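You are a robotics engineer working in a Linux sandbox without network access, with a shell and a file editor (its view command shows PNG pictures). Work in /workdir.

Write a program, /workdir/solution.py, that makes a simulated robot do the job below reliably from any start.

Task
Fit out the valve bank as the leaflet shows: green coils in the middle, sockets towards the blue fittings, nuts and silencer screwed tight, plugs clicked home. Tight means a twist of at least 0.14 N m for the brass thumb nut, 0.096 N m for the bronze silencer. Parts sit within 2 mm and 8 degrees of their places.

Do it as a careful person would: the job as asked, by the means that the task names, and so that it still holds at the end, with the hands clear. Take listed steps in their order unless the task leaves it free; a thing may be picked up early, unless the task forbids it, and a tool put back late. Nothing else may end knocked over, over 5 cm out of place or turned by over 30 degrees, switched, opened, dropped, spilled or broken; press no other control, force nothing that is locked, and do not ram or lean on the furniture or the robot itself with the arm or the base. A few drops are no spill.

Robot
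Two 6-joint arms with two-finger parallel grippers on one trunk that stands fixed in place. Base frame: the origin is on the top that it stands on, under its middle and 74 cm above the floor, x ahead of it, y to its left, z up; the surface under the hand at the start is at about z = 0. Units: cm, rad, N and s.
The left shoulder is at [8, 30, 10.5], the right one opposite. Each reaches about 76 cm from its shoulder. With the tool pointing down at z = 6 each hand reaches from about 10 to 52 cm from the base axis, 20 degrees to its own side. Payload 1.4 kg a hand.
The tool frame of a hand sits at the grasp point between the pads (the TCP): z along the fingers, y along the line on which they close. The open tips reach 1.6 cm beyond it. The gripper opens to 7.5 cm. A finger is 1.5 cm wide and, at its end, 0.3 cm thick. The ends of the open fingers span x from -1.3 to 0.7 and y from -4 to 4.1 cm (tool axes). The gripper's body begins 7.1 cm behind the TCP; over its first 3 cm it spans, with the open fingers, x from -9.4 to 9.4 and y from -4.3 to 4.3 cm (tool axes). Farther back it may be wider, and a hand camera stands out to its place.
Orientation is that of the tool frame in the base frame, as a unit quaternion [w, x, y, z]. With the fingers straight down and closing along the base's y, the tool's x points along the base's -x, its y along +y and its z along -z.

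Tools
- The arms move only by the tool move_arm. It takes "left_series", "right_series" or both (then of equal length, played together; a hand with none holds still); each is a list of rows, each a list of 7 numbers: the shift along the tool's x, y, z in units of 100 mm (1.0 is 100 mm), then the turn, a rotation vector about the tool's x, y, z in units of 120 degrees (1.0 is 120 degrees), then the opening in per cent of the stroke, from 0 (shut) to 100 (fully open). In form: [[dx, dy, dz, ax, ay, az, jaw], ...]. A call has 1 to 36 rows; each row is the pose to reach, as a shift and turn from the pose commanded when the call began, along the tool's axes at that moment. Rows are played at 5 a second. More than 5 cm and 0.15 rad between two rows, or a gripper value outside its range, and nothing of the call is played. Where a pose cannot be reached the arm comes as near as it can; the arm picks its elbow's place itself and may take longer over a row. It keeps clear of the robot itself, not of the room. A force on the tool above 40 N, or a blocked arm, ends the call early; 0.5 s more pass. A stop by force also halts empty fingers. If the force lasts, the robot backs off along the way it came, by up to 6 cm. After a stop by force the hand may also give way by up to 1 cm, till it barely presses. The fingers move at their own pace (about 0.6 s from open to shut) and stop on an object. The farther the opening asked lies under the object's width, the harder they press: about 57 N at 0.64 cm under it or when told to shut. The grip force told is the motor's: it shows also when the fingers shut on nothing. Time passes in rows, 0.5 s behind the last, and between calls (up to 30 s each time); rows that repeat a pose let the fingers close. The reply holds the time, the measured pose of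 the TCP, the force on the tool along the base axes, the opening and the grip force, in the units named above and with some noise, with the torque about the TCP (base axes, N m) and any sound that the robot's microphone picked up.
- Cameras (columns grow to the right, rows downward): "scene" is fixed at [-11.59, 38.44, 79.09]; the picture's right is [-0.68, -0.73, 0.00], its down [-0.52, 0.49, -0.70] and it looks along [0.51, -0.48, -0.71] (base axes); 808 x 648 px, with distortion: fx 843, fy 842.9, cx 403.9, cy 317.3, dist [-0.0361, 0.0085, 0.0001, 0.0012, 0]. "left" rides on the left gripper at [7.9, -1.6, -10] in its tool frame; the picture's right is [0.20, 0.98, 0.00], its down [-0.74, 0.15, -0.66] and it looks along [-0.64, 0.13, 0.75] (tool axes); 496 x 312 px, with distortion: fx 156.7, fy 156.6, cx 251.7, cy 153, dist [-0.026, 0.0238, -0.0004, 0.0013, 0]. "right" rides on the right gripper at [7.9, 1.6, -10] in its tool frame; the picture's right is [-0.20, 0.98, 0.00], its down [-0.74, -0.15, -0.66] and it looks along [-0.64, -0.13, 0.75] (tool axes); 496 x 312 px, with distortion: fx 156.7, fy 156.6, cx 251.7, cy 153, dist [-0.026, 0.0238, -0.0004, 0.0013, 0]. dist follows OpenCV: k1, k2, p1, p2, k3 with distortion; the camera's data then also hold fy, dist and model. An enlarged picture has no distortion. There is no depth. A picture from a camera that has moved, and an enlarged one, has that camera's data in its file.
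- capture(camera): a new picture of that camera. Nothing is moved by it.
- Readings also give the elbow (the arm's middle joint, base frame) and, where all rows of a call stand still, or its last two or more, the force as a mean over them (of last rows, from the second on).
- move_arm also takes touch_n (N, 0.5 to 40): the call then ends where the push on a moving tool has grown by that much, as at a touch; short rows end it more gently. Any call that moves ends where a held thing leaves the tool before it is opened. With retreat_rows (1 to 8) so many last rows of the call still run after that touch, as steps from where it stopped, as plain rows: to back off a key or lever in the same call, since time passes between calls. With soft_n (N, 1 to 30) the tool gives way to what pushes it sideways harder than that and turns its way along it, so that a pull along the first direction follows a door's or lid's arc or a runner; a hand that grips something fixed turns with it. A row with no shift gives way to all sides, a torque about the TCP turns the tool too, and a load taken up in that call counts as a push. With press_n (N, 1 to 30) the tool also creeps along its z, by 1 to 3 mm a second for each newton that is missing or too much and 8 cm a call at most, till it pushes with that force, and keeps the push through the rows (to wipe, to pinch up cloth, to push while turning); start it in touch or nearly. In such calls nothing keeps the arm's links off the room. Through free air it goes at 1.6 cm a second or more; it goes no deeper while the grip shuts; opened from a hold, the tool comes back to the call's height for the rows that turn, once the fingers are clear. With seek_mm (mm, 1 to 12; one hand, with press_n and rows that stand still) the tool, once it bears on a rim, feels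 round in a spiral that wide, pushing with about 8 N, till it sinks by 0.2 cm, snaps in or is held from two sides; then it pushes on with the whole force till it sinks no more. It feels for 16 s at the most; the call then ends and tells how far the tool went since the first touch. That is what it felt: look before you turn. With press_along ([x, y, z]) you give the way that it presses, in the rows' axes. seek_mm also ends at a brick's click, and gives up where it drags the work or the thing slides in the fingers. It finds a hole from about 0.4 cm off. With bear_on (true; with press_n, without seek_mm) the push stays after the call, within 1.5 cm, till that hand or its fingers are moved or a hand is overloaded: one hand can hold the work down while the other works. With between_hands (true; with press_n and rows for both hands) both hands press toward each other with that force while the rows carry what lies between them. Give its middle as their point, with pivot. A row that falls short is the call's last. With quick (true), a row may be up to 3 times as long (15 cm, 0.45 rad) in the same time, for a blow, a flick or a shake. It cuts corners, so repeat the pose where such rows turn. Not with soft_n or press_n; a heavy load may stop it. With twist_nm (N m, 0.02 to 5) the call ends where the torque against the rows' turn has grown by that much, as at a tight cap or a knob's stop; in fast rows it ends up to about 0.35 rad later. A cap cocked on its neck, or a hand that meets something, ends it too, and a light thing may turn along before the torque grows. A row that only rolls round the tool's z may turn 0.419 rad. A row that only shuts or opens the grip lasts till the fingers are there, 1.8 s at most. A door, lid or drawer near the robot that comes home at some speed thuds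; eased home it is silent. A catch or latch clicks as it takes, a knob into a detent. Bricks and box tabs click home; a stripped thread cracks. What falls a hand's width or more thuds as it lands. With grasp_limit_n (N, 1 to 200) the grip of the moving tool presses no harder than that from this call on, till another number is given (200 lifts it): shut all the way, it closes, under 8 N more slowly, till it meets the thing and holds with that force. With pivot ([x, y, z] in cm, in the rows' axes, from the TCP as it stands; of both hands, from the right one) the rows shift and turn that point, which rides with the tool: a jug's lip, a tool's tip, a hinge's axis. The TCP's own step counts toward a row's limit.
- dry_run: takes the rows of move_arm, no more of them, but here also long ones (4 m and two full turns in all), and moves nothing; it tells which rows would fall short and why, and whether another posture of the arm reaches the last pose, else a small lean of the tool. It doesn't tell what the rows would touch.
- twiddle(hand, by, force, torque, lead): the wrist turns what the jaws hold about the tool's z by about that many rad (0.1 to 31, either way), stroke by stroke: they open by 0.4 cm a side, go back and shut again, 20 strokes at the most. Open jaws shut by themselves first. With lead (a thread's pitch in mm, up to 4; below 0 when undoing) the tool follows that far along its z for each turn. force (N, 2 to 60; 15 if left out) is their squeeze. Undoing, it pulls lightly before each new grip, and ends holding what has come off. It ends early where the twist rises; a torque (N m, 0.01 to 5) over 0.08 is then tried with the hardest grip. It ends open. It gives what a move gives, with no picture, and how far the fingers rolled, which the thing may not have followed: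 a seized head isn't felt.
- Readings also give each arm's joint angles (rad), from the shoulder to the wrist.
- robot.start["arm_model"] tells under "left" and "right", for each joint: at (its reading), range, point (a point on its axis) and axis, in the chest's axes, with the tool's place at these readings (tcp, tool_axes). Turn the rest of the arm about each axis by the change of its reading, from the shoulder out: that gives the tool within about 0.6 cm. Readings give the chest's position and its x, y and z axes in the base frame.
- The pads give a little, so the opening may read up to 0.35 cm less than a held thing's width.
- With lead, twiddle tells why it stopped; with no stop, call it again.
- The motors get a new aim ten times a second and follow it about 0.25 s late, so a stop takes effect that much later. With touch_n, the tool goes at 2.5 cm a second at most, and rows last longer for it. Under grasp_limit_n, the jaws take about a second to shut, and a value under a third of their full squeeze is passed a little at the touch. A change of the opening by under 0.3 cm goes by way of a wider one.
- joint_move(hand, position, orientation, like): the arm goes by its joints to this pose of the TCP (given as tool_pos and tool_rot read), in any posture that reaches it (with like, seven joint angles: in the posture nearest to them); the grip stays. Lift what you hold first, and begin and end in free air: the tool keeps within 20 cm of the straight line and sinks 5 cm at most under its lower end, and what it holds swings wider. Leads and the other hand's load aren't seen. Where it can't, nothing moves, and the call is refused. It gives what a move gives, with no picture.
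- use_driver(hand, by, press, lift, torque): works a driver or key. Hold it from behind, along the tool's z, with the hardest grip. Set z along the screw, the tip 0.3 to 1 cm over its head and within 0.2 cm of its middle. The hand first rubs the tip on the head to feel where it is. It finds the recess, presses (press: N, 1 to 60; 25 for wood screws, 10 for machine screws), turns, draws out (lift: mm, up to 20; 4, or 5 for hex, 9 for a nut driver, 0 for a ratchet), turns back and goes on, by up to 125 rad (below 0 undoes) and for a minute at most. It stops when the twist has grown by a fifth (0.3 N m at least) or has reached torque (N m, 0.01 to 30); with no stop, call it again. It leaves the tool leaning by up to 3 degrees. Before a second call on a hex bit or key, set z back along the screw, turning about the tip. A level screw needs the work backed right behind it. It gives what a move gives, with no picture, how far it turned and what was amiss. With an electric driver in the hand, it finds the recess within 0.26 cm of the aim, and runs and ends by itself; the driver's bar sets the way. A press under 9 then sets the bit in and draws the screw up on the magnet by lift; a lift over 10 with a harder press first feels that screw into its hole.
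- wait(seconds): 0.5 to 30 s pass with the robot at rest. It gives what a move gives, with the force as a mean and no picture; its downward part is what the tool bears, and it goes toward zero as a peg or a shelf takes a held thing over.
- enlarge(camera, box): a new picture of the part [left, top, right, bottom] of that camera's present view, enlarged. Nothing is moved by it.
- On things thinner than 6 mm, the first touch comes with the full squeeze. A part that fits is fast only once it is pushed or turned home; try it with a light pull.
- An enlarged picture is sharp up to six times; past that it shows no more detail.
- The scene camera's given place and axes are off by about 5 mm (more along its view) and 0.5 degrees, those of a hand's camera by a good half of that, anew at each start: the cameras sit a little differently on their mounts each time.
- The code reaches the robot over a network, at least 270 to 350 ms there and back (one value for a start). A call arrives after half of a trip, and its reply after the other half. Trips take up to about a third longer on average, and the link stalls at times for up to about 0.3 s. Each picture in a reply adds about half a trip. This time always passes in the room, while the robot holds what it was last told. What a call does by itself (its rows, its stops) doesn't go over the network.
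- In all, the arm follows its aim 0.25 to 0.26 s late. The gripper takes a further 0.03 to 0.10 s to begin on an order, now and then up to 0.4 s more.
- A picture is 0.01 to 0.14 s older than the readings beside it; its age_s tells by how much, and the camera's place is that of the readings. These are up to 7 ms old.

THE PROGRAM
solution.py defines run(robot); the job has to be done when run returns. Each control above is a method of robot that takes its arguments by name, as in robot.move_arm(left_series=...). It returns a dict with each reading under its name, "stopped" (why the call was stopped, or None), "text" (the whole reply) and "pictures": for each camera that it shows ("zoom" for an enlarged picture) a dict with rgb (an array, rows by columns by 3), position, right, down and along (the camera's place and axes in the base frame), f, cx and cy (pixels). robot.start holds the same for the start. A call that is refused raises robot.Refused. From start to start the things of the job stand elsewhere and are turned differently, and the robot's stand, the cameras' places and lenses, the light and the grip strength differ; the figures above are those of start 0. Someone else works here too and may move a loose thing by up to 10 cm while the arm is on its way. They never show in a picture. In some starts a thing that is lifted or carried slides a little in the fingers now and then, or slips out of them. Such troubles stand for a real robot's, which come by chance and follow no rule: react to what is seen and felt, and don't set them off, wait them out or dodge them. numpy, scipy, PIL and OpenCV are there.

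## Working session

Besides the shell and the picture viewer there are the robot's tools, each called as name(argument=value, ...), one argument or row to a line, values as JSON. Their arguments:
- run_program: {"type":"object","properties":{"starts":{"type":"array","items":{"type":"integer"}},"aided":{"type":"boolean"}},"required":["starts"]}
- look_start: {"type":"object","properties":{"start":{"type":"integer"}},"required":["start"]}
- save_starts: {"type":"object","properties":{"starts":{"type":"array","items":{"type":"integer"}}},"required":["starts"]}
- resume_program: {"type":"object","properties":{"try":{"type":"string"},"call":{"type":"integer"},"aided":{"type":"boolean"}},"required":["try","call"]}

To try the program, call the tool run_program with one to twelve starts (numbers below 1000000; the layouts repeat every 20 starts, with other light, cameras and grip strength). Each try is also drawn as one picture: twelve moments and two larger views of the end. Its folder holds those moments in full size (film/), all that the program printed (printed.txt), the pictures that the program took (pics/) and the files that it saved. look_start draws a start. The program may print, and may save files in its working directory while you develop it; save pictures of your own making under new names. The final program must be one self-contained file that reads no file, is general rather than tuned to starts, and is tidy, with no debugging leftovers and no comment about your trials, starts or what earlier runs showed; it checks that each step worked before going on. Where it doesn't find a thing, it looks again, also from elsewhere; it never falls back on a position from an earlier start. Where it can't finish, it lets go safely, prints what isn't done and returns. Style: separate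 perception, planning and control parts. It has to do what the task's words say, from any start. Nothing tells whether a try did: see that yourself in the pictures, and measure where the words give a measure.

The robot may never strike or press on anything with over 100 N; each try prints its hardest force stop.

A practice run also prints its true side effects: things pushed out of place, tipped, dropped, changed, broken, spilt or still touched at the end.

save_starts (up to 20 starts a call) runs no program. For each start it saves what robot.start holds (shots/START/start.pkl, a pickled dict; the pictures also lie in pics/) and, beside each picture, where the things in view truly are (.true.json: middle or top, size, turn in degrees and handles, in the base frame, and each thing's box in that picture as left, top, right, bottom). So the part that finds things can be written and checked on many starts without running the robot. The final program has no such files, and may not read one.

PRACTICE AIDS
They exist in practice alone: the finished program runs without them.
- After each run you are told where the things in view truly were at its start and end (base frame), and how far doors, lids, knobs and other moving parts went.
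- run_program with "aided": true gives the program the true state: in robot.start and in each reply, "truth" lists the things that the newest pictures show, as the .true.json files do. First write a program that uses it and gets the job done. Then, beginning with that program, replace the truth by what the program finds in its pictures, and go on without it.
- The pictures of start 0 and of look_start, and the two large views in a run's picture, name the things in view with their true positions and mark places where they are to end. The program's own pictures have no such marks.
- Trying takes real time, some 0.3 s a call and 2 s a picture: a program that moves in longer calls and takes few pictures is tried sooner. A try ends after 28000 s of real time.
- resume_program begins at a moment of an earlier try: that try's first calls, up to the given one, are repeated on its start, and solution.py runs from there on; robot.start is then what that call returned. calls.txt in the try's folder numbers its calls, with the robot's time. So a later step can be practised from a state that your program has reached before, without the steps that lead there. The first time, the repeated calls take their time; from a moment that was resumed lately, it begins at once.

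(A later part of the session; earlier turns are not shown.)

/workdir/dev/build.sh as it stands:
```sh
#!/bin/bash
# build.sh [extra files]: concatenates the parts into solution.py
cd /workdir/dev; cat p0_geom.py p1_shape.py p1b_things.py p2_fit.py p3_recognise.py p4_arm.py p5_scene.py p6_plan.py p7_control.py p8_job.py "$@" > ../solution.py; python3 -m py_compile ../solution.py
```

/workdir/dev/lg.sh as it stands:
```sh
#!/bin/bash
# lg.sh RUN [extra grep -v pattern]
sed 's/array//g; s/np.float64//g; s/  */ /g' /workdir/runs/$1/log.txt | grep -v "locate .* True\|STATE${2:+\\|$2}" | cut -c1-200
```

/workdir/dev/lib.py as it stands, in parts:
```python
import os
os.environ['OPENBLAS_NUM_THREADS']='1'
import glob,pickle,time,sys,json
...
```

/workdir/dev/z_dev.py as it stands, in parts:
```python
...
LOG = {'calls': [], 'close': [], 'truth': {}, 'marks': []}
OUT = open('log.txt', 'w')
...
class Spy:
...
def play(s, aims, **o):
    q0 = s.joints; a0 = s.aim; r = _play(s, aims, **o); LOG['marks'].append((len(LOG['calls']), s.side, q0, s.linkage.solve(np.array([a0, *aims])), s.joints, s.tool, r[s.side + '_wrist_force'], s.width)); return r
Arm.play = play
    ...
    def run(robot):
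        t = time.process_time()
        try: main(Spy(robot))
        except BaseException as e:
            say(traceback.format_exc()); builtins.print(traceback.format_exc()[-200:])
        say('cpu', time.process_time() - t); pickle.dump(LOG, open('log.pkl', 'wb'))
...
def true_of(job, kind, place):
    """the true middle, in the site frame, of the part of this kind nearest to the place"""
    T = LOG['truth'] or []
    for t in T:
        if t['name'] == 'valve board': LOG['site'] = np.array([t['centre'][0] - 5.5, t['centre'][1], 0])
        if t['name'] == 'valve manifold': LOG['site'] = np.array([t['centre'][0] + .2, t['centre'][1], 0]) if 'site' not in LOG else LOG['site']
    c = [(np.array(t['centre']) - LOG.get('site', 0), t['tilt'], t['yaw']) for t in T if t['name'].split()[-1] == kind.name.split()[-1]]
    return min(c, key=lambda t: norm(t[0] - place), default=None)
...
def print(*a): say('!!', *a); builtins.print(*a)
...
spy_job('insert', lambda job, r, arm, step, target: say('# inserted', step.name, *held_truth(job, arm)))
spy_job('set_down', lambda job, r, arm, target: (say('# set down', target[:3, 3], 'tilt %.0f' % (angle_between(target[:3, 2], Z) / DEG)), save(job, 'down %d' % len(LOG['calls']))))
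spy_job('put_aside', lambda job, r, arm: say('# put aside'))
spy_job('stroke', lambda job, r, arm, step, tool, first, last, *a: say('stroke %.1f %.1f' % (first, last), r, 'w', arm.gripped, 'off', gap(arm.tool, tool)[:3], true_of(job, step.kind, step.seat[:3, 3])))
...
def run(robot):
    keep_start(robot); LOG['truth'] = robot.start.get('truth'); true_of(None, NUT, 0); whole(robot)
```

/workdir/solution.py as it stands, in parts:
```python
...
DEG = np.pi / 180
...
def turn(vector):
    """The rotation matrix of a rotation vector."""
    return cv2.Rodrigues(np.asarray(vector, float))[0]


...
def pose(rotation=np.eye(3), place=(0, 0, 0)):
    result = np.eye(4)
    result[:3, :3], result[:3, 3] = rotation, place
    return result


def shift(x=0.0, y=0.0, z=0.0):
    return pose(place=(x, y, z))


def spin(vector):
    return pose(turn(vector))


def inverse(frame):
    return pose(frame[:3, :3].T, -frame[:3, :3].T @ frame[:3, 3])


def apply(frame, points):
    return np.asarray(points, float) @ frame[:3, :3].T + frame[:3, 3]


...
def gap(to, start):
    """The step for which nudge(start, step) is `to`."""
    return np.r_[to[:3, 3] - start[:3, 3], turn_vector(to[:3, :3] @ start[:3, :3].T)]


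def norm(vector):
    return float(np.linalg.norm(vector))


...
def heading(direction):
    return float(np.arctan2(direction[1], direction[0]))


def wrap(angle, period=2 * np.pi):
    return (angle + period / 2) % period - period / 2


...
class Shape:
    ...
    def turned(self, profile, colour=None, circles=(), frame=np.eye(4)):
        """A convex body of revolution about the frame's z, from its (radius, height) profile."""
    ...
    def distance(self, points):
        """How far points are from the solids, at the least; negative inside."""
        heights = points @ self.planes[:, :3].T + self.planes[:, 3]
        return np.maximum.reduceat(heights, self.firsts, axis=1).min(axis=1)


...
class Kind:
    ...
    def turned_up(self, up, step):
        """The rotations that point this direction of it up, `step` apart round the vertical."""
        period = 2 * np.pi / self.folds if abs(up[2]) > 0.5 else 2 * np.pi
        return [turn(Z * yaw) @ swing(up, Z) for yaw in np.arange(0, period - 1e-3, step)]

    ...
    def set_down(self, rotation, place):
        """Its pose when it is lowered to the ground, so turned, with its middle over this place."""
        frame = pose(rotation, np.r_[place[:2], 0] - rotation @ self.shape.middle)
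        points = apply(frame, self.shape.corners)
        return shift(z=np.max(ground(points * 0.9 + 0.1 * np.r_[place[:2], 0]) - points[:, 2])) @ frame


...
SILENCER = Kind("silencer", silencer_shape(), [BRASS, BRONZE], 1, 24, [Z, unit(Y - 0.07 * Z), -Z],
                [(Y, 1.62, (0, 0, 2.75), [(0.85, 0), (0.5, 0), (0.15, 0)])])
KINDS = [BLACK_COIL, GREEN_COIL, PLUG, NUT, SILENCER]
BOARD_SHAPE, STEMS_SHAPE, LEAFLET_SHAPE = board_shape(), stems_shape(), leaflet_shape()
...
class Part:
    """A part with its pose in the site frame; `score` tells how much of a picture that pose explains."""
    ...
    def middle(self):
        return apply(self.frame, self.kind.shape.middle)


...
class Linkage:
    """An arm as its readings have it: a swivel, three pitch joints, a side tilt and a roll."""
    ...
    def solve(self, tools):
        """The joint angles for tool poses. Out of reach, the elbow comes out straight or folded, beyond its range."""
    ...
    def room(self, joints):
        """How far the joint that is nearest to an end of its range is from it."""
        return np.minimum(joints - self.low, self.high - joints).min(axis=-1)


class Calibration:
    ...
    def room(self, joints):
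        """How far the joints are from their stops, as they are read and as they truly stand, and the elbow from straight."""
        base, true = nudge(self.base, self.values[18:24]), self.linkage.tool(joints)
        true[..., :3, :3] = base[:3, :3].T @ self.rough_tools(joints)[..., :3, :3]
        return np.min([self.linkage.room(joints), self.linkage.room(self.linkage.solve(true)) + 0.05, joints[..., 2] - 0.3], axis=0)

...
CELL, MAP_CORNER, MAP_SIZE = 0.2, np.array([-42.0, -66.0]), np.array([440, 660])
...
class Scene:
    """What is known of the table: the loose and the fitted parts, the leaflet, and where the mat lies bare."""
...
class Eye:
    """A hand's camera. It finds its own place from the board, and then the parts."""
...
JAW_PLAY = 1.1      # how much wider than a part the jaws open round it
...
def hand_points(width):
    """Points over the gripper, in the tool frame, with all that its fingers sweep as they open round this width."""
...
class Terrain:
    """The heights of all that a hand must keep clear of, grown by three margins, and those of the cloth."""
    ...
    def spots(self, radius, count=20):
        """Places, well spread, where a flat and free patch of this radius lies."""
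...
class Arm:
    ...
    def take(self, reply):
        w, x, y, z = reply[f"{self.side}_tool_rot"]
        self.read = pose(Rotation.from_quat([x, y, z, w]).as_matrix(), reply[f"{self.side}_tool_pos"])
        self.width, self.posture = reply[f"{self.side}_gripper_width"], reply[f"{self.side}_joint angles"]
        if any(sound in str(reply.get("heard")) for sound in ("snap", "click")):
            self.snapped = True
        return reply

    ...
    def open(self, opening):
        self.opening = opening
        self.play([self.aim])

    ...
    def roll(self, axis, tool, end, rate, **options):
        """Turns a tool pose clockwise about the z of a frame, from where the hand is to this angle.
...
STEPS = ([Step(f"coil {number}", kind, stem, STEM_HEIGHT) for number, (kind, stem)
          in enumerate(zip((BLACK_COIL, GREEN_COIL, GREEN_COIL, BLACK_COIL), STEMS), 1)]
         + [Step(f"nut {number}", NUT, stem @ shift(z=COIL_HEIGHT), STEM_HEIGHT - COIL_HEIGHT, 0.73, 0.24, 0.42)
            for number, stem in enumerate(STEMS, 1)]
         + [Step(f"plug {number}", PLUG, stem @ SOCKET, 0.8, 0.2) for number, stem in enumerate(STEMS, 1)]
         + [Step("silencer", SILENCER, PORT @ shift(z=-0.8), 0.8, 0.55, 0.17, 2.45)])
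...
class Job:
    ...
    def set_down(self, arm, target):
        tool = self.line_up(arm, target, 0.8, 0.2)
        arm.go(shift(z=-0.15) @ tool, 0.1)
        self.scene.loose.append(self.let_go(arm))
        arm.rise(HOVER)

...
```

```bash
cd /workdir/dev; cat > mock.py <<'E'
import os,sys
os.environ['OPENBLAS_NUM_THREADS']='1'
os.makedirs('/tmp/mock',exist_ok=True); os.chdir('/tmp/mock')
import glob,pickle,json,random
exec(compile(open('/workdir/solution.py').read(),'/workdir/solution.py','exec'))
REF=pickle.load(open('/workdir/runs/009_start14/states.pkl','rb'))['coil 4']
def layout(n):
    T={}
    for f in glob.glob(f'/workdir/shots/{n}/pics/*.true.json'):
        d=json.load(open(f)); d=d if isinstance(d,list) else d['things']
        for t in d: T[t['name'],tuple(t['centre'])]=t
    T=list(T.values()); b=[t for t in T if t['name']=='valve board'][0]; site=np.array([b['centre'][0]-5.5,b['centre'][1],0]); parts=[]
    for t in T:
        k=[k for k in KINDS if all(w in t['name'] for w in k.name.split())]
        if k:
            k=k[0]; R=turn(Z*(t['yaw']+90)*DEG)@turn((X if k.folds==1 else Y)*t['tilt']*DEG); parts.append(Part(k,pose(R,np.array(t['centre'])-site-R@k.shape.middle),sure=True))
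    for k in KINDS:
        while sum(p.kind is k for p in parts)<k.count: parts.append(Part(k,k.set_down(np.eye(3),Terrain(type('S',(Scene,),{})() if 0 else mk(parts)).spots(k.shape.radius+1)[3]),sure=True))
    l=[t for t in T if 'leaflet' in t['name']]
    return site,parts,shift(*(np.array(l[0]['centre'])-site-(6.9,0,0))[:2]) if l else shift(22,0)
def mk(parts):
    s=Scene(); s.loose=parts; return s
class Refused(Exception): pass
class Mock:
    Refused=Refused
    def __init__(s,n,faults):
        s.start=pickle.load(open(f'/workdir/shots/{n}/start.pkl','rb')); s.site,s.parts,s.leaflet=layout(n); s.t=0; s.faults=faults; s.rng=random.Random(n); s.hits={}
        s.cmd={h:pose(Rotation.from_quat(np.roll(s.start[h+'_tool_rot'],-1)).as_matrix(),s.start[h+'_tool_pos']) for h in('left','right')}; s.at=dict(s.cmd)
        s.w={h:7.5 for h in s.cmd}; s.held={h:None for h in s.cmd}; s.link={h:Linkage(s.start,h) for h in s.cmd}; s.turned={}
    def reply(s,stopped=None,heard=None):
        r={'t':s.t,'stopped':stopped,'text':''}
        if heard: r['heard']=heard
        for h in s.cmd: r.update({h+'_tool_pos':s.at[h][:3,3],h+'_tool_rot':np.roll(Rotation.from_matrix(s.at[h][:3,:3]).as_quat(),1),h+'_gripper_width':s.w[h],h+'_joint angles':[0]*7,h+'_wrist_force':[0]*3})
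        return r
    def tool(s,h): return shift(*-s.site)@s.at[h]
    def joint_move(s,hand,**k): s.cmd[hand]=s.at[hand]; s.t+=1; return s.reply()
    def enlarge(s,**k): return None
    def seat(s,p): return next((st for st in STEPS if st.kind is p.kind and norm((p.frame-st.seat)[:2,3])<.4 and (p.frame-st.seat)[2,3]<st.depth),None)
    def move_arm(s,left_series=None,right_series=None,quick=False,press_n=0,twist_nm=0,seek_mm=0,grasp_limit_n=0):
        h,rows=('left',left_series) if left_series else ('right',right_series); c0=prev=s.cmd[h]; stopped=heard=None; s.t+=.8+10*bool(seek_mm)
        if not 0<len(rows)<=36 or press_n>30: raise Refused('rows')
        aims=[c0@pose(turn(np.array(r[3:6])*120*DEG),np.array(r[:3])*10) for r in rows]
        for a,b in zip([c0]+aims,aims):
            g=gap(b,a)
            if norm(g[:3])>5*(1+2*quick) or norm(g[3:])>.15*(1+2*quick): raise Refused('row too long %s'%g)
        for r,a in zip(rows,aims):
            s.t+=.2; s.cmd[h]=s.at[h]=a; q=s.link[h].solve(a); jaw=r[6]*.075
            if s.link[h].room(q)<-.01: s.note('out of range %s'%np.argmin(np.minimum(q-s.link[h].low,s.link[h].high-q)),-s.link[h].room(q))
            if s.held[h]:
                p,f=s.held[h]; p.frame=s.tool(h)@f; st=s.seat(p) or s.turned.get(p,[None])[0]
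                if st:
                    z=(p.frame-st.seat)[2,3]
                    if st.torque and (p in s.turned or z<st.catch+.05):
                        t=s.turned.setdefault(p,[st,0]); t[1]+=wrap(heading(prev[:3,0])-heading(a[:3,0])); want=max(st.catch-t[1]*.02,0)
                        if t[1]*.02>st.catch and twist_nm: stopped='twist'; t[1]=st.catch/.02
                    elif st.catch and not st.torque and (press_n or p in s.turned): want=0; heard=None if p in s.turned else 'snap'; s.turned[p]=[st,0]
                    else: want=max(z,st.catch)
                    s.at[h]=shift(z=want-z)@a; p.frame=s.tool(h)@f
                elif s.faults and p.middle[2]>6 and s.rng.random()<.002*s.faults:
                    if s.rng.random()<.5: s.held[h]=p,spin(Y*s.rng.uniform(-.3,.3))@f
                    else:
                        s.held[h]=None; s.w[h]=0; p.frame=p.kind.set_down(s.rng.choice([R for up in p.kind.rests[:2] for R in p.kind.turned_up(up,.4)]),s.rng.choice(Terrain(mk([q for q in s.parts if q is not p])).spots(p.kind.shape.radius+.3))); stopped='left the tool'
                if s.held[h] and jaw>s.w[h]: s.held[h]=None
            if not s.held[h]:
                near=[p for p in s.parts if p.kind.shape.distance(apply(inverse(p.frame)@s.tool(h),[[0,0,1.3]]))[0]<.5]
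                if jaw==0 and s.w[h]>0 and near: p=near[0]; s.held[h]=p,inverse(s.tool(h))@p.frame; s.w[h]=float(np.ptp(apply(s.held[h][1],p.kind.shape.solids[-1 if p.kind is SILENCER else 0][0])[:,1]))
                else: s.w[h]=jaw
            pts=apply(s.tool(h),hand_points(round(s.w[h]-JAW_PLAY+.2,1)) if s.w[h]>1.5 and not s.held[h] else hand_points(round(s.w[h]+.3,1)))
            for nm,sh,fr in [(p.kind.name,p.kind.shape,p.frame) for p in s.parts if not(s.held[h] and p is s.held[h][0]) and norm(p.middle-s.tool(h)[:3,3])<16]+[('board',BOARD_SHAPE,shift()),('leaflet',LEAFLET_SHAPE,s.leaflet)]:
                d=sh.distance(apply(inverse(fr),pts)).min()
                if d<-.02: s.note('hit '+nm,-d)
            prev=a
            if stopped: break
        return s.reply(stopped,heard)
    def note(s,k,v): k=(len(JOB[0].done),k); s.hits[k]=max(s.hits.get(k,0),round(float(v),2))
JOB=[]
_ji=Job.__init__
def ji(j,r): JOB[:]=[j]; _ji(j,r); j.scene.bare=np.unpackbits(REF['bare']).reshape(MAP_SIZE)>0; j.leaflet_poses=M.leaflet[None]; j.leaflet_votes=np.zeros(1)
Job.__init__=ji
read_picture=lambda r:(None,None); find_board=lambda a,b:(shift(*M.site),1)
cp=lambda p,sure=True: Part(p.kind,p.frame.copy(),1,.8,sure)
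free=lambda: [p for p in M.parts if not any(x and x[0] is p for x in M.held.values())]
def look(e,*z):
    e.located=True; M.t+=.6*(1+len(z))
    if M.faults and z and not e.arm.held and M.rng.random()<.05*M.faults:
        c=[p for p in free() if not M.seat(p) and norm(p.middle-z[0][0])<1]
        if c: c[0].frame=c[0].kind.set_down(c[0].frame[:3,:3],M.rng.choice(Terrain(mk(M.parts)).spots(c[0].kind.shape.radius+.3)))
    return [None]*len(z)
def closeup(e,kinds,place,picture=None,expected=None):
    c=[p for p in free() if p.kind in kinds and norm(p.middle-place)<1.5]; return cp(c[0]) if c else Part(kinds[0],shift(*place))
Eye.look=look; Eye.find_mount=Eye.map_mat=lambda e:0; Eye.leaflet_evidence=lambda e,f:np.ones(1); Eye.closeup=closeup
Eye.seated_part=lambda e,p: closeup(e,[p.kind],p.middle)
Eye.held_part=lambda e,picture=None: Part(e.arm.held.kind,M.held[e.arm.side][1],1,.8,M.rng.random()>.02*M.faults) if M.held[e.arm.side] else Part(e.arm.held.kind,shift())
Eye.is_gone=lambda e,p: norm(p.middle-e.arm.tool[:3,3])<25 and not closeup(e,[p.kind],p.middle).sure
Eye.strays=lambda e,kinds,*a: [p.middle for p in free() if p.kind in kinds and norm((p.middle-e.arm.tool[:3,3])[:2])<25 and all(norm(p.middle-q.middle)>1 for q in e.scene.loose+e.scene.fitted)]
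faults=float(sys.argv[1])
for n in map(int,sys.argv[2:]):
    M=Mock(n,faults); OUT=open(f'log{n}.txt','w'); LOG.update(calls=[],close=[],marks=[]); t=time.process_time(); run(M); OUT.close(); L=open(f'log{n}.txt').read()
    builtins.print('==',n,'t %.0f cpu %.0f'%(M.t,time.process_time()-t),'done',len(JOB[0].done),'downs',L.count('# set down'),'aside',L.count('# put aside'),'cost>2:',sorted({l.split('cost ')[1][:4] for l in L.split('\n') if 'route' in l and float(l.split('cost ')[1].split()[0])>3})[-3:],M.hits,flush=True)
E
./build.sh z_dev.py; time python3 mock.py 0 8 0 2>&1 | tail -20
```

```text
ution.py", line 1951, in f
    r = getattr(s.r, n)(**k); LOG['t'] = r.get('t', LOG.get('t', 0))
                                         ^^^^^
AttributeError: 'NoneType' object has no attribute 'get'

Traceback (most recent call last):
  File "/workdir/dev/mock.py", line 99, in <module>
    builtins.print('==',n,'t %.0f cpu %.0f'%(M.t,time.process_time()-t),'done',len(JOB[0].done),'downs',L.count('# set down'),'aside',L.count('# put aside'),'cost>2:',sorted({l.split('cost ')[1][:4] for l in L.split('\n') if 'route' in l and float(l.split('cost ')[1].split()[0])>3})[-3:],M.hits,flush=True)
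                                                                                   ^^^^^^^^^^^
AttributeError: 'Job' object has no attribute 'done'
real	0m0.311s
user	0m0.264s
sys	0m0.048s
```

```bash
cd /workdir/dev; sed -i "s/def enlarge(s,\*\*k): return None/def enlarge(s,**k): return {}/" mock.py; time python3 mock.py 0 8 0 2>&1 | tail -20
```

```text
The valve bank is fitted out.
== 8 t 1192 cpu 34 done 13 downs 0 aside 0 cost>2: [] {}
The valve bank is fitted out.
== 0 t 1255 cpu 38 done 13 downs 2 aside 0 cost>2: ['41.5', '41.8'] {(11, 'hit leaflet'): 0.09}
real	1m12.282s
user	1m11.370s
sys	0m0.890s
```

```bash
cd /workdir/dev; (nice python3 mock.py 0 1 2 3 4 5 6 7 9 10 11 12 13 14 15 16 17 18 19 > /tmp/mock_all.txt 2>&1 &); sleep 2
```

```text
(no output)
```

run_program(
  starts=[8,9,5,12],
  aided=true,
)

```text
start 8: the program ran to its end; ended at 1908 s after 967 calls; force stops 0; side effects: none; picture: runs/022_start8/film.png
truly, at the start (base frame, cm): black valve coil middle [29.9, 21.0, 3.0], turned -90.0 degrees; green valve coil middle [29.9, 27.5, 3.0], turned -90.0 degrees; green valve coil middle [41.4, 21.0, 3.0], turned -90.0 degrees; black valve coil middle [41.4, 27.5, 3.0], turned -90.0 degrees; brass thumb nut middle [51.2, -21.2, 0.7], turned -174.0 degrees; brass thumb nut middle [38.7, -5.2, 2.2], turned -79.0 degrees; brass thumb nut middle [38.2, 9.8, 2.2], turned -1.0 degrees; brass thumb nut middle [46.9, -16.3, 2.2], turned -101.0 degrees; orange indicator plug middle [40.3, -24.4, 3.2], turned -136.0 degrees; orange indicator plug middle [38.1, -19.8, 3.2], turned -105.0 degrees; orange indicator plug middle [23.3, -16.9, 3.2], turned 7.0 degrees; orange indicator plug middle [48.3, -6.3, 3.2], turned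 -158.0 degrees; bronze silencer middle [45.4, -24.0, 3.3], turned -87.0 degrees; grey work shirt middle [33.8, -42.1, 4.6], its own corners (two of the hem, then the upper outer ends) [[43.3, -46.3, 0.2], [40.4, -44.5, 0.2], [43.5, -38.2, 3.1], [43.3, -39.4, 0.4]], the middle of its top edge [28.0, -39.9, 8.0], 12% lying open; blue work shirt middle [32.6, 48.8, 4.4], its own corners (two of the hem, then the upper outer ends) [[23.3, 48.0, 0.3], [33.6, 50.5, 0.2], [24.5, 36.4, 1.2], [25.8, 54.7, 0.1]], the middle of its top edge [43.4, 45.6, 0.5], 12% lying open; valve board middle [35.9, 2.5, 1.4], turned -90.0 degrees
truly, at the end (base frame, cm): black valve coil middle [30.6, 12.9, 5.5], turned -90.0 degrees; green valve coil middle [30.5, 2.5, 5.5], turned -90.0 degrees; green valve coil middle [30.5, 7.7, 5.5], turned -90.0 degrees; black valve coil middle [30.5, -2.7, 5.5], turned -91.0 degrees; brass thumb nut middle [32.1, 2.5, 7.7], turned -162.0 degrees; brass thumb nut middle [32.1, 7.7, 7.7], turned -148.0 degrees; brass thumb nut middle [32.1, 12.9, 7.7], turned -68.0 degrees; brass thumb nut middle [28.6, -8.0, 4.7], turned 171.0 degrees; orange indicator plug middle [40.3, -24.4, 3.2], turned -136.0 degrees; orange indicator plug middle [38.1, -19.8, 3.2], turned -105.0 degrees; orange indicator plug middle [23.3, -16.9, 3.2], turned 7.0 degrees; orange indicator plug middle [48.3, -6.3, 3.2], turned -158.0 degrees; bronze silencer middle [45.4, -24.0, 3.3], turned -88.0 degrees; grey work shirt middle [33.8, -42.1, 4.6], its own corners (two of the hem, then the upper outer ends) [[43.3, -46.3, 0.2], [40.4, -44.5, 0.2], [43.5, -38.2, 3.1], [43.3, -39.4, 0.4]], the middle of its top edge [28.0, -39.9, 8.0], 12% lying open; blue work shirt middle [32.6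, 48.8, 4.4], its own corners (two of the hem, then the upper outer ends) [[23.3, 48.0, 0.3], [33.6, 50.5, 0.2], [24.5, 36.4, 1.2], [25.8, 54.7, 0.1]], the middle of its top edge [43.4, 45.6, 0.5], 12% lying open; valve manifold middle [29.7, 2.5, 4.8], turned -90.0 degrees
nut 2: the thread of the nut has not caught
nut 2: the thread of the nut has not caught
nut 2: the thread of the nut has not caught
nut 2: the nut is not in the hand as it should be
nut 2: the thread of the nut has not caught
nut 3: the nut does not sit as it should
nut 4: the left arm did not get there: it fell short
nut 4: the nut is not where it was
nut 4: the nut is not in the hand as it should be
nut 4: the nut is not where it was
nut 4: the nut is not in the hand as it should be
nut 4: the nut is not in the hand as it should be
nut 4: the nut is not in the hand as it should be
nut 4: the nut is not in the hand as it should be
nut 4: the nut is not in the hand as it should be
nut 4: the nut is not in the hand as it should be
nut 4: the nut is not in the hand as it should be
nut 4: the nut is not in the hand as it should be
nut 4: the nut is not in the hand as it should be
Not done: nut 4, plug 1, plug 2, plug 3, plug 4, silencer.

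start 9: the program ran to its end; ended at 2990 s after 1467 calls; force stops 0; side effects: none; picture: runs/022_start9/film.png
truly, at the start (base frame, cm): black valve coil middle [23.0, 19.5, 3.0], turned -109.0 degrees; green valve coil middle [24.9, 27.5, 3.0], turned -90.0 degrees; green valve coil middle [36.4, 21.0, 3.0], turned -90.0 degrees; black valve coil middle [44.1, 24.9, 3.0], turned 24.0 degrees; brass thumb nut middle [44.5, 31.7, 0.7], turned -81.0 degrees; brass thumb nut middle [37.0, -12.1, 2.2], turned 123.0 degrees; brass thumb nut middle [36.3, 6.5, 2.2], turned 71.0 degrees; brass thumb nut middle [38.6, 0.6, 2.2], turned 93.0 degrees; orange indicator plug middle [32.9, -7.6, 3.2], turned -19.0 degrees; orange indicator plug middle [13.2, -22.5, 1.7], turned -142.0 degrees; orange indicator plug middle [18.6, -15.9, 3.2], turned -89.0 degrees; orange indicator plug middle [32.0, 9.8, 3.2], turned -71.0 degrees; bronze silencer middle [39.9, -20.2, 3.3], turned -136.0 degrees; grey work shirt middle [28.8, -42.1, 4.6], its own corners (two of the hem, then the upper outer ends) [[38.3, -46.3, 0.2], [35.4, -44.5, 0.2], [38.5, -38.2, 3.1], [38.3, -39.4, 0.4]], the middle of its top edge [23.0, -39.9, 8.0], 12% lying open; blue work shirt middle [27.6, 48.8, 4.4], its own corners (two of the hem, then the upper outer ends) [[18.3, 48.0, 0.3], [28.6, 50.5, 0.2], [19.5, 36.4, 1.2], [20.8, 54.7, 0.1]], the middle of its top edge [38.4, 45.6, 0.5], 12% lying open; valve board middle [30.9, 2.5, 1.4], turned -90.0 degrees
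truly, at the end (base frame, cm): black valve coil middle [25.6, -2.7, 5.5], turned -90.0 degrees; green valve coil middle [25.6, 7.6, 5.5], turned -90.0 degrees; green valve coil middle [25.6, 2.4, 5.5], turned -90.0 degrees; black valve coil middle [25.7, 12.9, 5.5], turned -90.0 degrees; brass thumb nut middle [27.1, 2.4, 7.7], turned -177.0 degrees; brass thumb nut middle [25.0, 5.0, 5.6], turned -43.0 degrees; brass thumb nut middle [27.1, 12.8, 7.7], turned 94.0 degrees; brass thumb nut middle [27.1, 7.6, 7.7], turned 160.0 degrees; orange indicator plug middle [32.9, -7.6, 3.2], turned -19.0 degrees; orange indicator plug middle [13.2, -22.5, 1.7], turned -142.0 degrees; orange indicator plug middle [18.6, -15.9, 3.2], turned -89.0 degrees; orange indicator plug middle [32.0, 9.8, 3.2], turned -71.0 degrees; bronze silencer middle [39.9, -20.2, 3.3], turned -136.0 degrees; grey work shirt middle [28.8, -42.1, 4.6], its own corners (two of the hem, then the upper outer ends) [[38.3, -46.3, 0.2], [35.4, -44.5, 0.2], [38.5, -38.2, 3.1], [38.3, -39.4, 0.4]], the middle of its top edge [23.0, -39.9, 8.0], 12% lying open; blue work shirt middle [27.6, 48.8, 4.4], its own corners (two of the hem, then the upper outer ends) [[18.3, 48.0, 0.3], [28.6, 50.5, 0.2], [19.5, 36.4, 1.2], [20.8, 54.7, 0.1]], the middle of its top edge [38.4, 45.6, 0.5], 12% lying open; valve manifold middle [24.8, 2.4, 4.8], turned -90.0 degrees
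coil 4: the black coil is not where it was
nut 1: the thread of the nut has not caught
nut 1: the nut is not in the hand as it should be
nut 1: the thread of the nut has not caught
nut 1: the thread of the nut has not caught
nut 1: the thread of the nut has not caught
nut 2: the thread of the nut has not caught
nut 2: the thread of the nut has not caught
nut 2: the thread of the nut has not caught
nut 2: the thread of the nut has not caught
nut 2: the thread of the nut has not caught
nut 2: the thread of the nut has not caught
nut 2: the thread of the nut has not caught
nut 3: the thread of the nut has not caught
nut 3: the thread of the nut has not caught
nut 3: the thread of the nut has not caught
nut 3: the nut is not in the hand as it should be
nut 3: the thread of the nut has not caught
nut 3: the nut does not sit as it should
nut 3: the thread of the nut has not caught
nut 3: the thread of the nut has not caught
nut 3: the thread of the nut has not caught
nut 3: the thread of the nut has not caught
nut 3: the thread of the nut has not caught
nut 4: the nut is not where it was
nut 4: the nut is not where it was
nut 4: the left arm did not get there: it fell short
nut 4: the left arm did not get there: it fell short
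nut 4: the left arm did not get there: it fell short
nut 4: the left arm did not get there: it fell short
nut 4: the left arm did not get there: it fell short
nut 4: the left arm did not get there: it fell short
nut 4: the nut is not where it was
nut 4: the left arm did not get there: it fell short
nut 4: the nut is not where it was
nut 4: the left arm did not get there: it fell short
nut 4: the nut is not where it was
Not done: nut 4, plug 1, plug 2, plug 3, plug 4, silencer.

start 5: the program ran to its end; ended at 2195 s after 1057 calls; force stops 0; side effects: none; picture: runs/022_start5/film.png
truly, at the start (base frame, cm): black valve coil middle [28.0, 29.6, 3.0], turned 102.0 degrees; green valve coil middle [27.5, 37.5, 3.0], turned -170.0 degrees; green valve coil middle [45.4, 25.0, 3.0], turned -65.0 degrees; black valve coil middle [47.4, 37.6, 3.0], turned 178.0 degrees; brass thumb nut middle [38.4, 24.2, 2.2], turned 95.0 degrees; brass thumb nut middle [39.9, -4.6, 2.2], turned -75.0 degrees; brass thumb nut middle [18.2, -5.1, 0.7], turned 25.0 degrees; brass thumb nut middle [39.6, 7.1, 2.2], turned 113.0 degrees; orange indicator plug middle [37.1, -17.8, 1.1], turned -131.0 degrees; orange indicator plug middle [21.4, -14.5, 1.7], turned 22.0 degrees; orange indicator plug middle [44.3, -8.7, 3.2], turned 42.0 degrees; orange indicator plug middle [39.6, -11.2, 3.2], turned -164.0 degrees; bronze silencer middle [25.9, -16.2, 1.8], turned -74.0 degrees; grey work shirt middle [33.8, -32.1, 4.6], its own corners (two of the hem, then the upper outer ends) [[43.3, -36.3, 0.2], [40.4, -34.5, 0.2], [43.5, -28.2, 3.0], [43.3, -29.4, 0.4]], the middle of its top edge [27.9, -29.9, 7.9], 12% lying open; valve board middle [35.9, 12.5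, 1.4], turned -90.0 degrees; valve manifold middle [29.7, 12.5, 4.8], turned -90.0 degrees
truly, at the end (base frame, cm): black valve coil middle [30.6, 7.3, 5.5], turned -90.0 degrees; green valve coil middle [30.6, 17.7, 5.5], turned -90.0 degrees; green valve coil middle [30.6, 12.5, 5.5], turned -90.0 degrees; black valve coil middle [30.6, 22.9, 5.5], turned -90.0 degrees; brass thumb nut middle [32.1, 22.9, 7.7], turned 115.0 degrees; brass thumb nut middle [32.1, 7.3, 7.7], turned 147.0 degrees; brass thumb nut middle [32.1, 17.7, 7.7], turned 94.0 degrees; brass thumb nut middle [32.1, 12.5, 7.7], turned 123.0 degrees; orange indicator plug middle [28.9, 7.3, 6.4], turned 90.0 degrees; orange indicator plug middle [28.8, 22.9, 6.3], turned 0.0 degrees; orange indicator plug middle [29.0, 17.7, 6.3], turned 88.0 degrees; orange indicator plug middle [28.9, 12.5, 6.4], turned -1.0 degrees; bronze silencer middle [32.1, 1.9, 5.0], turned 165.0 degrees; grey work shirt middle [33.8, -32.1, 4.6], its own corners (two of the hem, then the upper outer ends) [[43.3, -36.3, 0.2], [40.4, -34.5, 0.2], [43.5, -28.2, 3.0], [43.3, -29.5, 0.4]], the middle of its top edge [27.9, -29.9, 7.9], 12% lying open; blue work shirt middle [32.6, 58.8, 4.4], its own corners (two of the hem, then the upper outer ends) [[23.3, 58.0, 0.3], [33.6, 60.5, 0.2], [24.5, 46.4, 1.2], [25.8, 64.7, 0.1]], the middle of its top edge [43.4, 55.6, 0.5], 12% lying open; valve manifold middle [29.7, 12.5, 4.8], turned -90.0 degrees
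nut 1: the thread of the nut has not caught
nut 3: the thread of the nut has not caught
nut 4: the thread of the nut has not caught
nut 4: the thread of the nut has not caught
nut 4: the thread of the nut has not caught
nut 4: the thread of the nut has not caught
plug 2: the plug has moved in the fingers
plug 2: the plug is not in the hand as it should be
plug 3: the plug is not in the hand as it should be
plug 4: the plug is not in the hand as it should be
plug 4: the plug is not in the hand as it should be
plug 4: the plug is not where it was
silencer: the silencer is not where it was
silencer: the silencer is not in the hand as it should be
The valve bank is fitted out.

start 12: the program ran to its end; ended at 1233 s after 635 calls; force stops 0; side effects: none; picture: runs/022_start12/film.png
truly, at the start (base frame, cm): black valve coil middle [24.9, 16.0, 3.0], turned -90.0 degrees; green valve coil middle [21.4, 23.6, 3.0], turned 92.0 degrees; green valve coil middle [41.9, 13.6, 3.0], turned 173.0 degrees; black valve coil middle [36.4, 22.5, 3.0], turned -90.0 degrees; brass thumb nut middle [43.5, 5.0, 2.2], turned -151.0 degrees; brass thumb nut middle [43.6, -14.6, 2.2], turned -61.0 degrees; brass thumb nut middle [40.9, -5.9, 2.2], turned 44.0 degrees; brass thumb nut middle [33.6, -10.8, 2.2], turned 28.0 degrees; orange indicator plug middle [45.6, -23.9, 1.7], turned -3.0 degrees; orange indicator plug middle [15.2, -19.1, 1.1], turned 1.0 degrees; orange indicator plug middle [16.4, -31.4, 1.7], turned -107.0 degrees; orange indicator plug middle [34.3, -25.7, 3.2], turned 30.0 degrees; bronze silencer middle [33.6, 3.0, 3.3], turned -7.0 degrees; blue work shirt middle [27.6, 43.8, 4.4], its own corners (two of the hem, then the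 upper outer ends) [[18.3, 43.0, 0.3], [28.6, 45.5, 0.2], [19.5, 31.4, 1.2], [20.8, 49.7, 0.1]], the middle of its top edge [38.4, 40.6, 0.5], 12% lying open; grey work shirt middle [28.8, -47.1, 4.6], its own corners (two of the hem, then the upper outer ends) [[38.3, -51.3, 0.2], [35.4, -49.5, 0.2], [38.5, -43.2, 3.1], [38.3, -44.4, 0.4]], the middle of its top edge [23.0, -44.9, 8.0], 12% lying open; valve board middle [30.9, -2.5, 1.4], turned -90.0 degrees
truly, at the end (base frame, cm): black valve coil middle [25.6, 7.8, 5.5], turned -90.0 degrees; green valve coil middle [25.5, -2.6, 5.5], turned -89.0 degrees; green valve coil middle [25.5, 2.6, 5.5], turned -90.0 degrees; black valve coil middle [25.5, -7.8, 5.5], turned -90.0 degrees; brass thumb nut middle [23.9, 13.9, 2.2], turned -163.0 degrees; brass thumb nut middle [43.6, -14.6, 2.2], turned -61.0 degrees; orange indicator plug middle [45.6, -23.9, 1.7], turned -3.0 degrees; orange indicator plug middle [15.2, -19.1, 1.1], turned 1.0 degrees; orange indicator plug middle [16.4, -31.4, 1.7], turned -107.0 degrees; orange indicator plug middle [34.3, -25.7, 3.2], turned 30.0 degrees; bronze silencer middle [33.6, 3.0, 3.3], turned -7.0 degrees; blue work shirt middle [27.6, 43.8, 4.4], its own corners (two of the hem, then the upper outer ends) [[18.3, 43.0, 0.3], [28.6, 45.5, 0.2], [19.5, 31.4, 1.2], [20.8, 49.7, 0.1]], the middle of its top edge [38.4, 40.6, 0.5], 12% lying open; grey work shirt middle [28.8, -47.1, 4.6], its own corners (two of the hem, then the upper outer ends) [[38.3, -51.3, 0.2], [35.4, -49.5, 0.2], [38.5, -43.2, 3.1], [38.3, -44.4, 0.4]], the middle of its top edge [23.0, -44.9, 8.0], 12% lying open; valve manifold middle [24.7, -2.6, 4.8], turned -90.0 degrees; valve board middle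 [30.9, -2.5, 1.4], turned -90.0 degrees
coil 3: the green coil does not sit as it should
nut 1: the thread of the nut has not caught
nut 1: the thread of the nut has not caught
nut 1: the thread of the nut has not caught
nut 1: the thread of the nut has not caught
nut 1: the thread of the nut has not caught
nut 1: the thread of the nut has not caught
nut 1: the thread of the nut has not caught
nut 1: the thread of the nut has not caught
nut 1: the thread of the nut has not caught
nut 1: the thread of the nut has not caught
nut 1: the thread of the nut has not caught
nut 1: the thread of the nut has not caught
nut 1: the thread of the nut has not caught
Not done: nut 1, nut 2, nut 3, nut 4, plug 1, plug 2, plug 3, plug 4, silencer.
```

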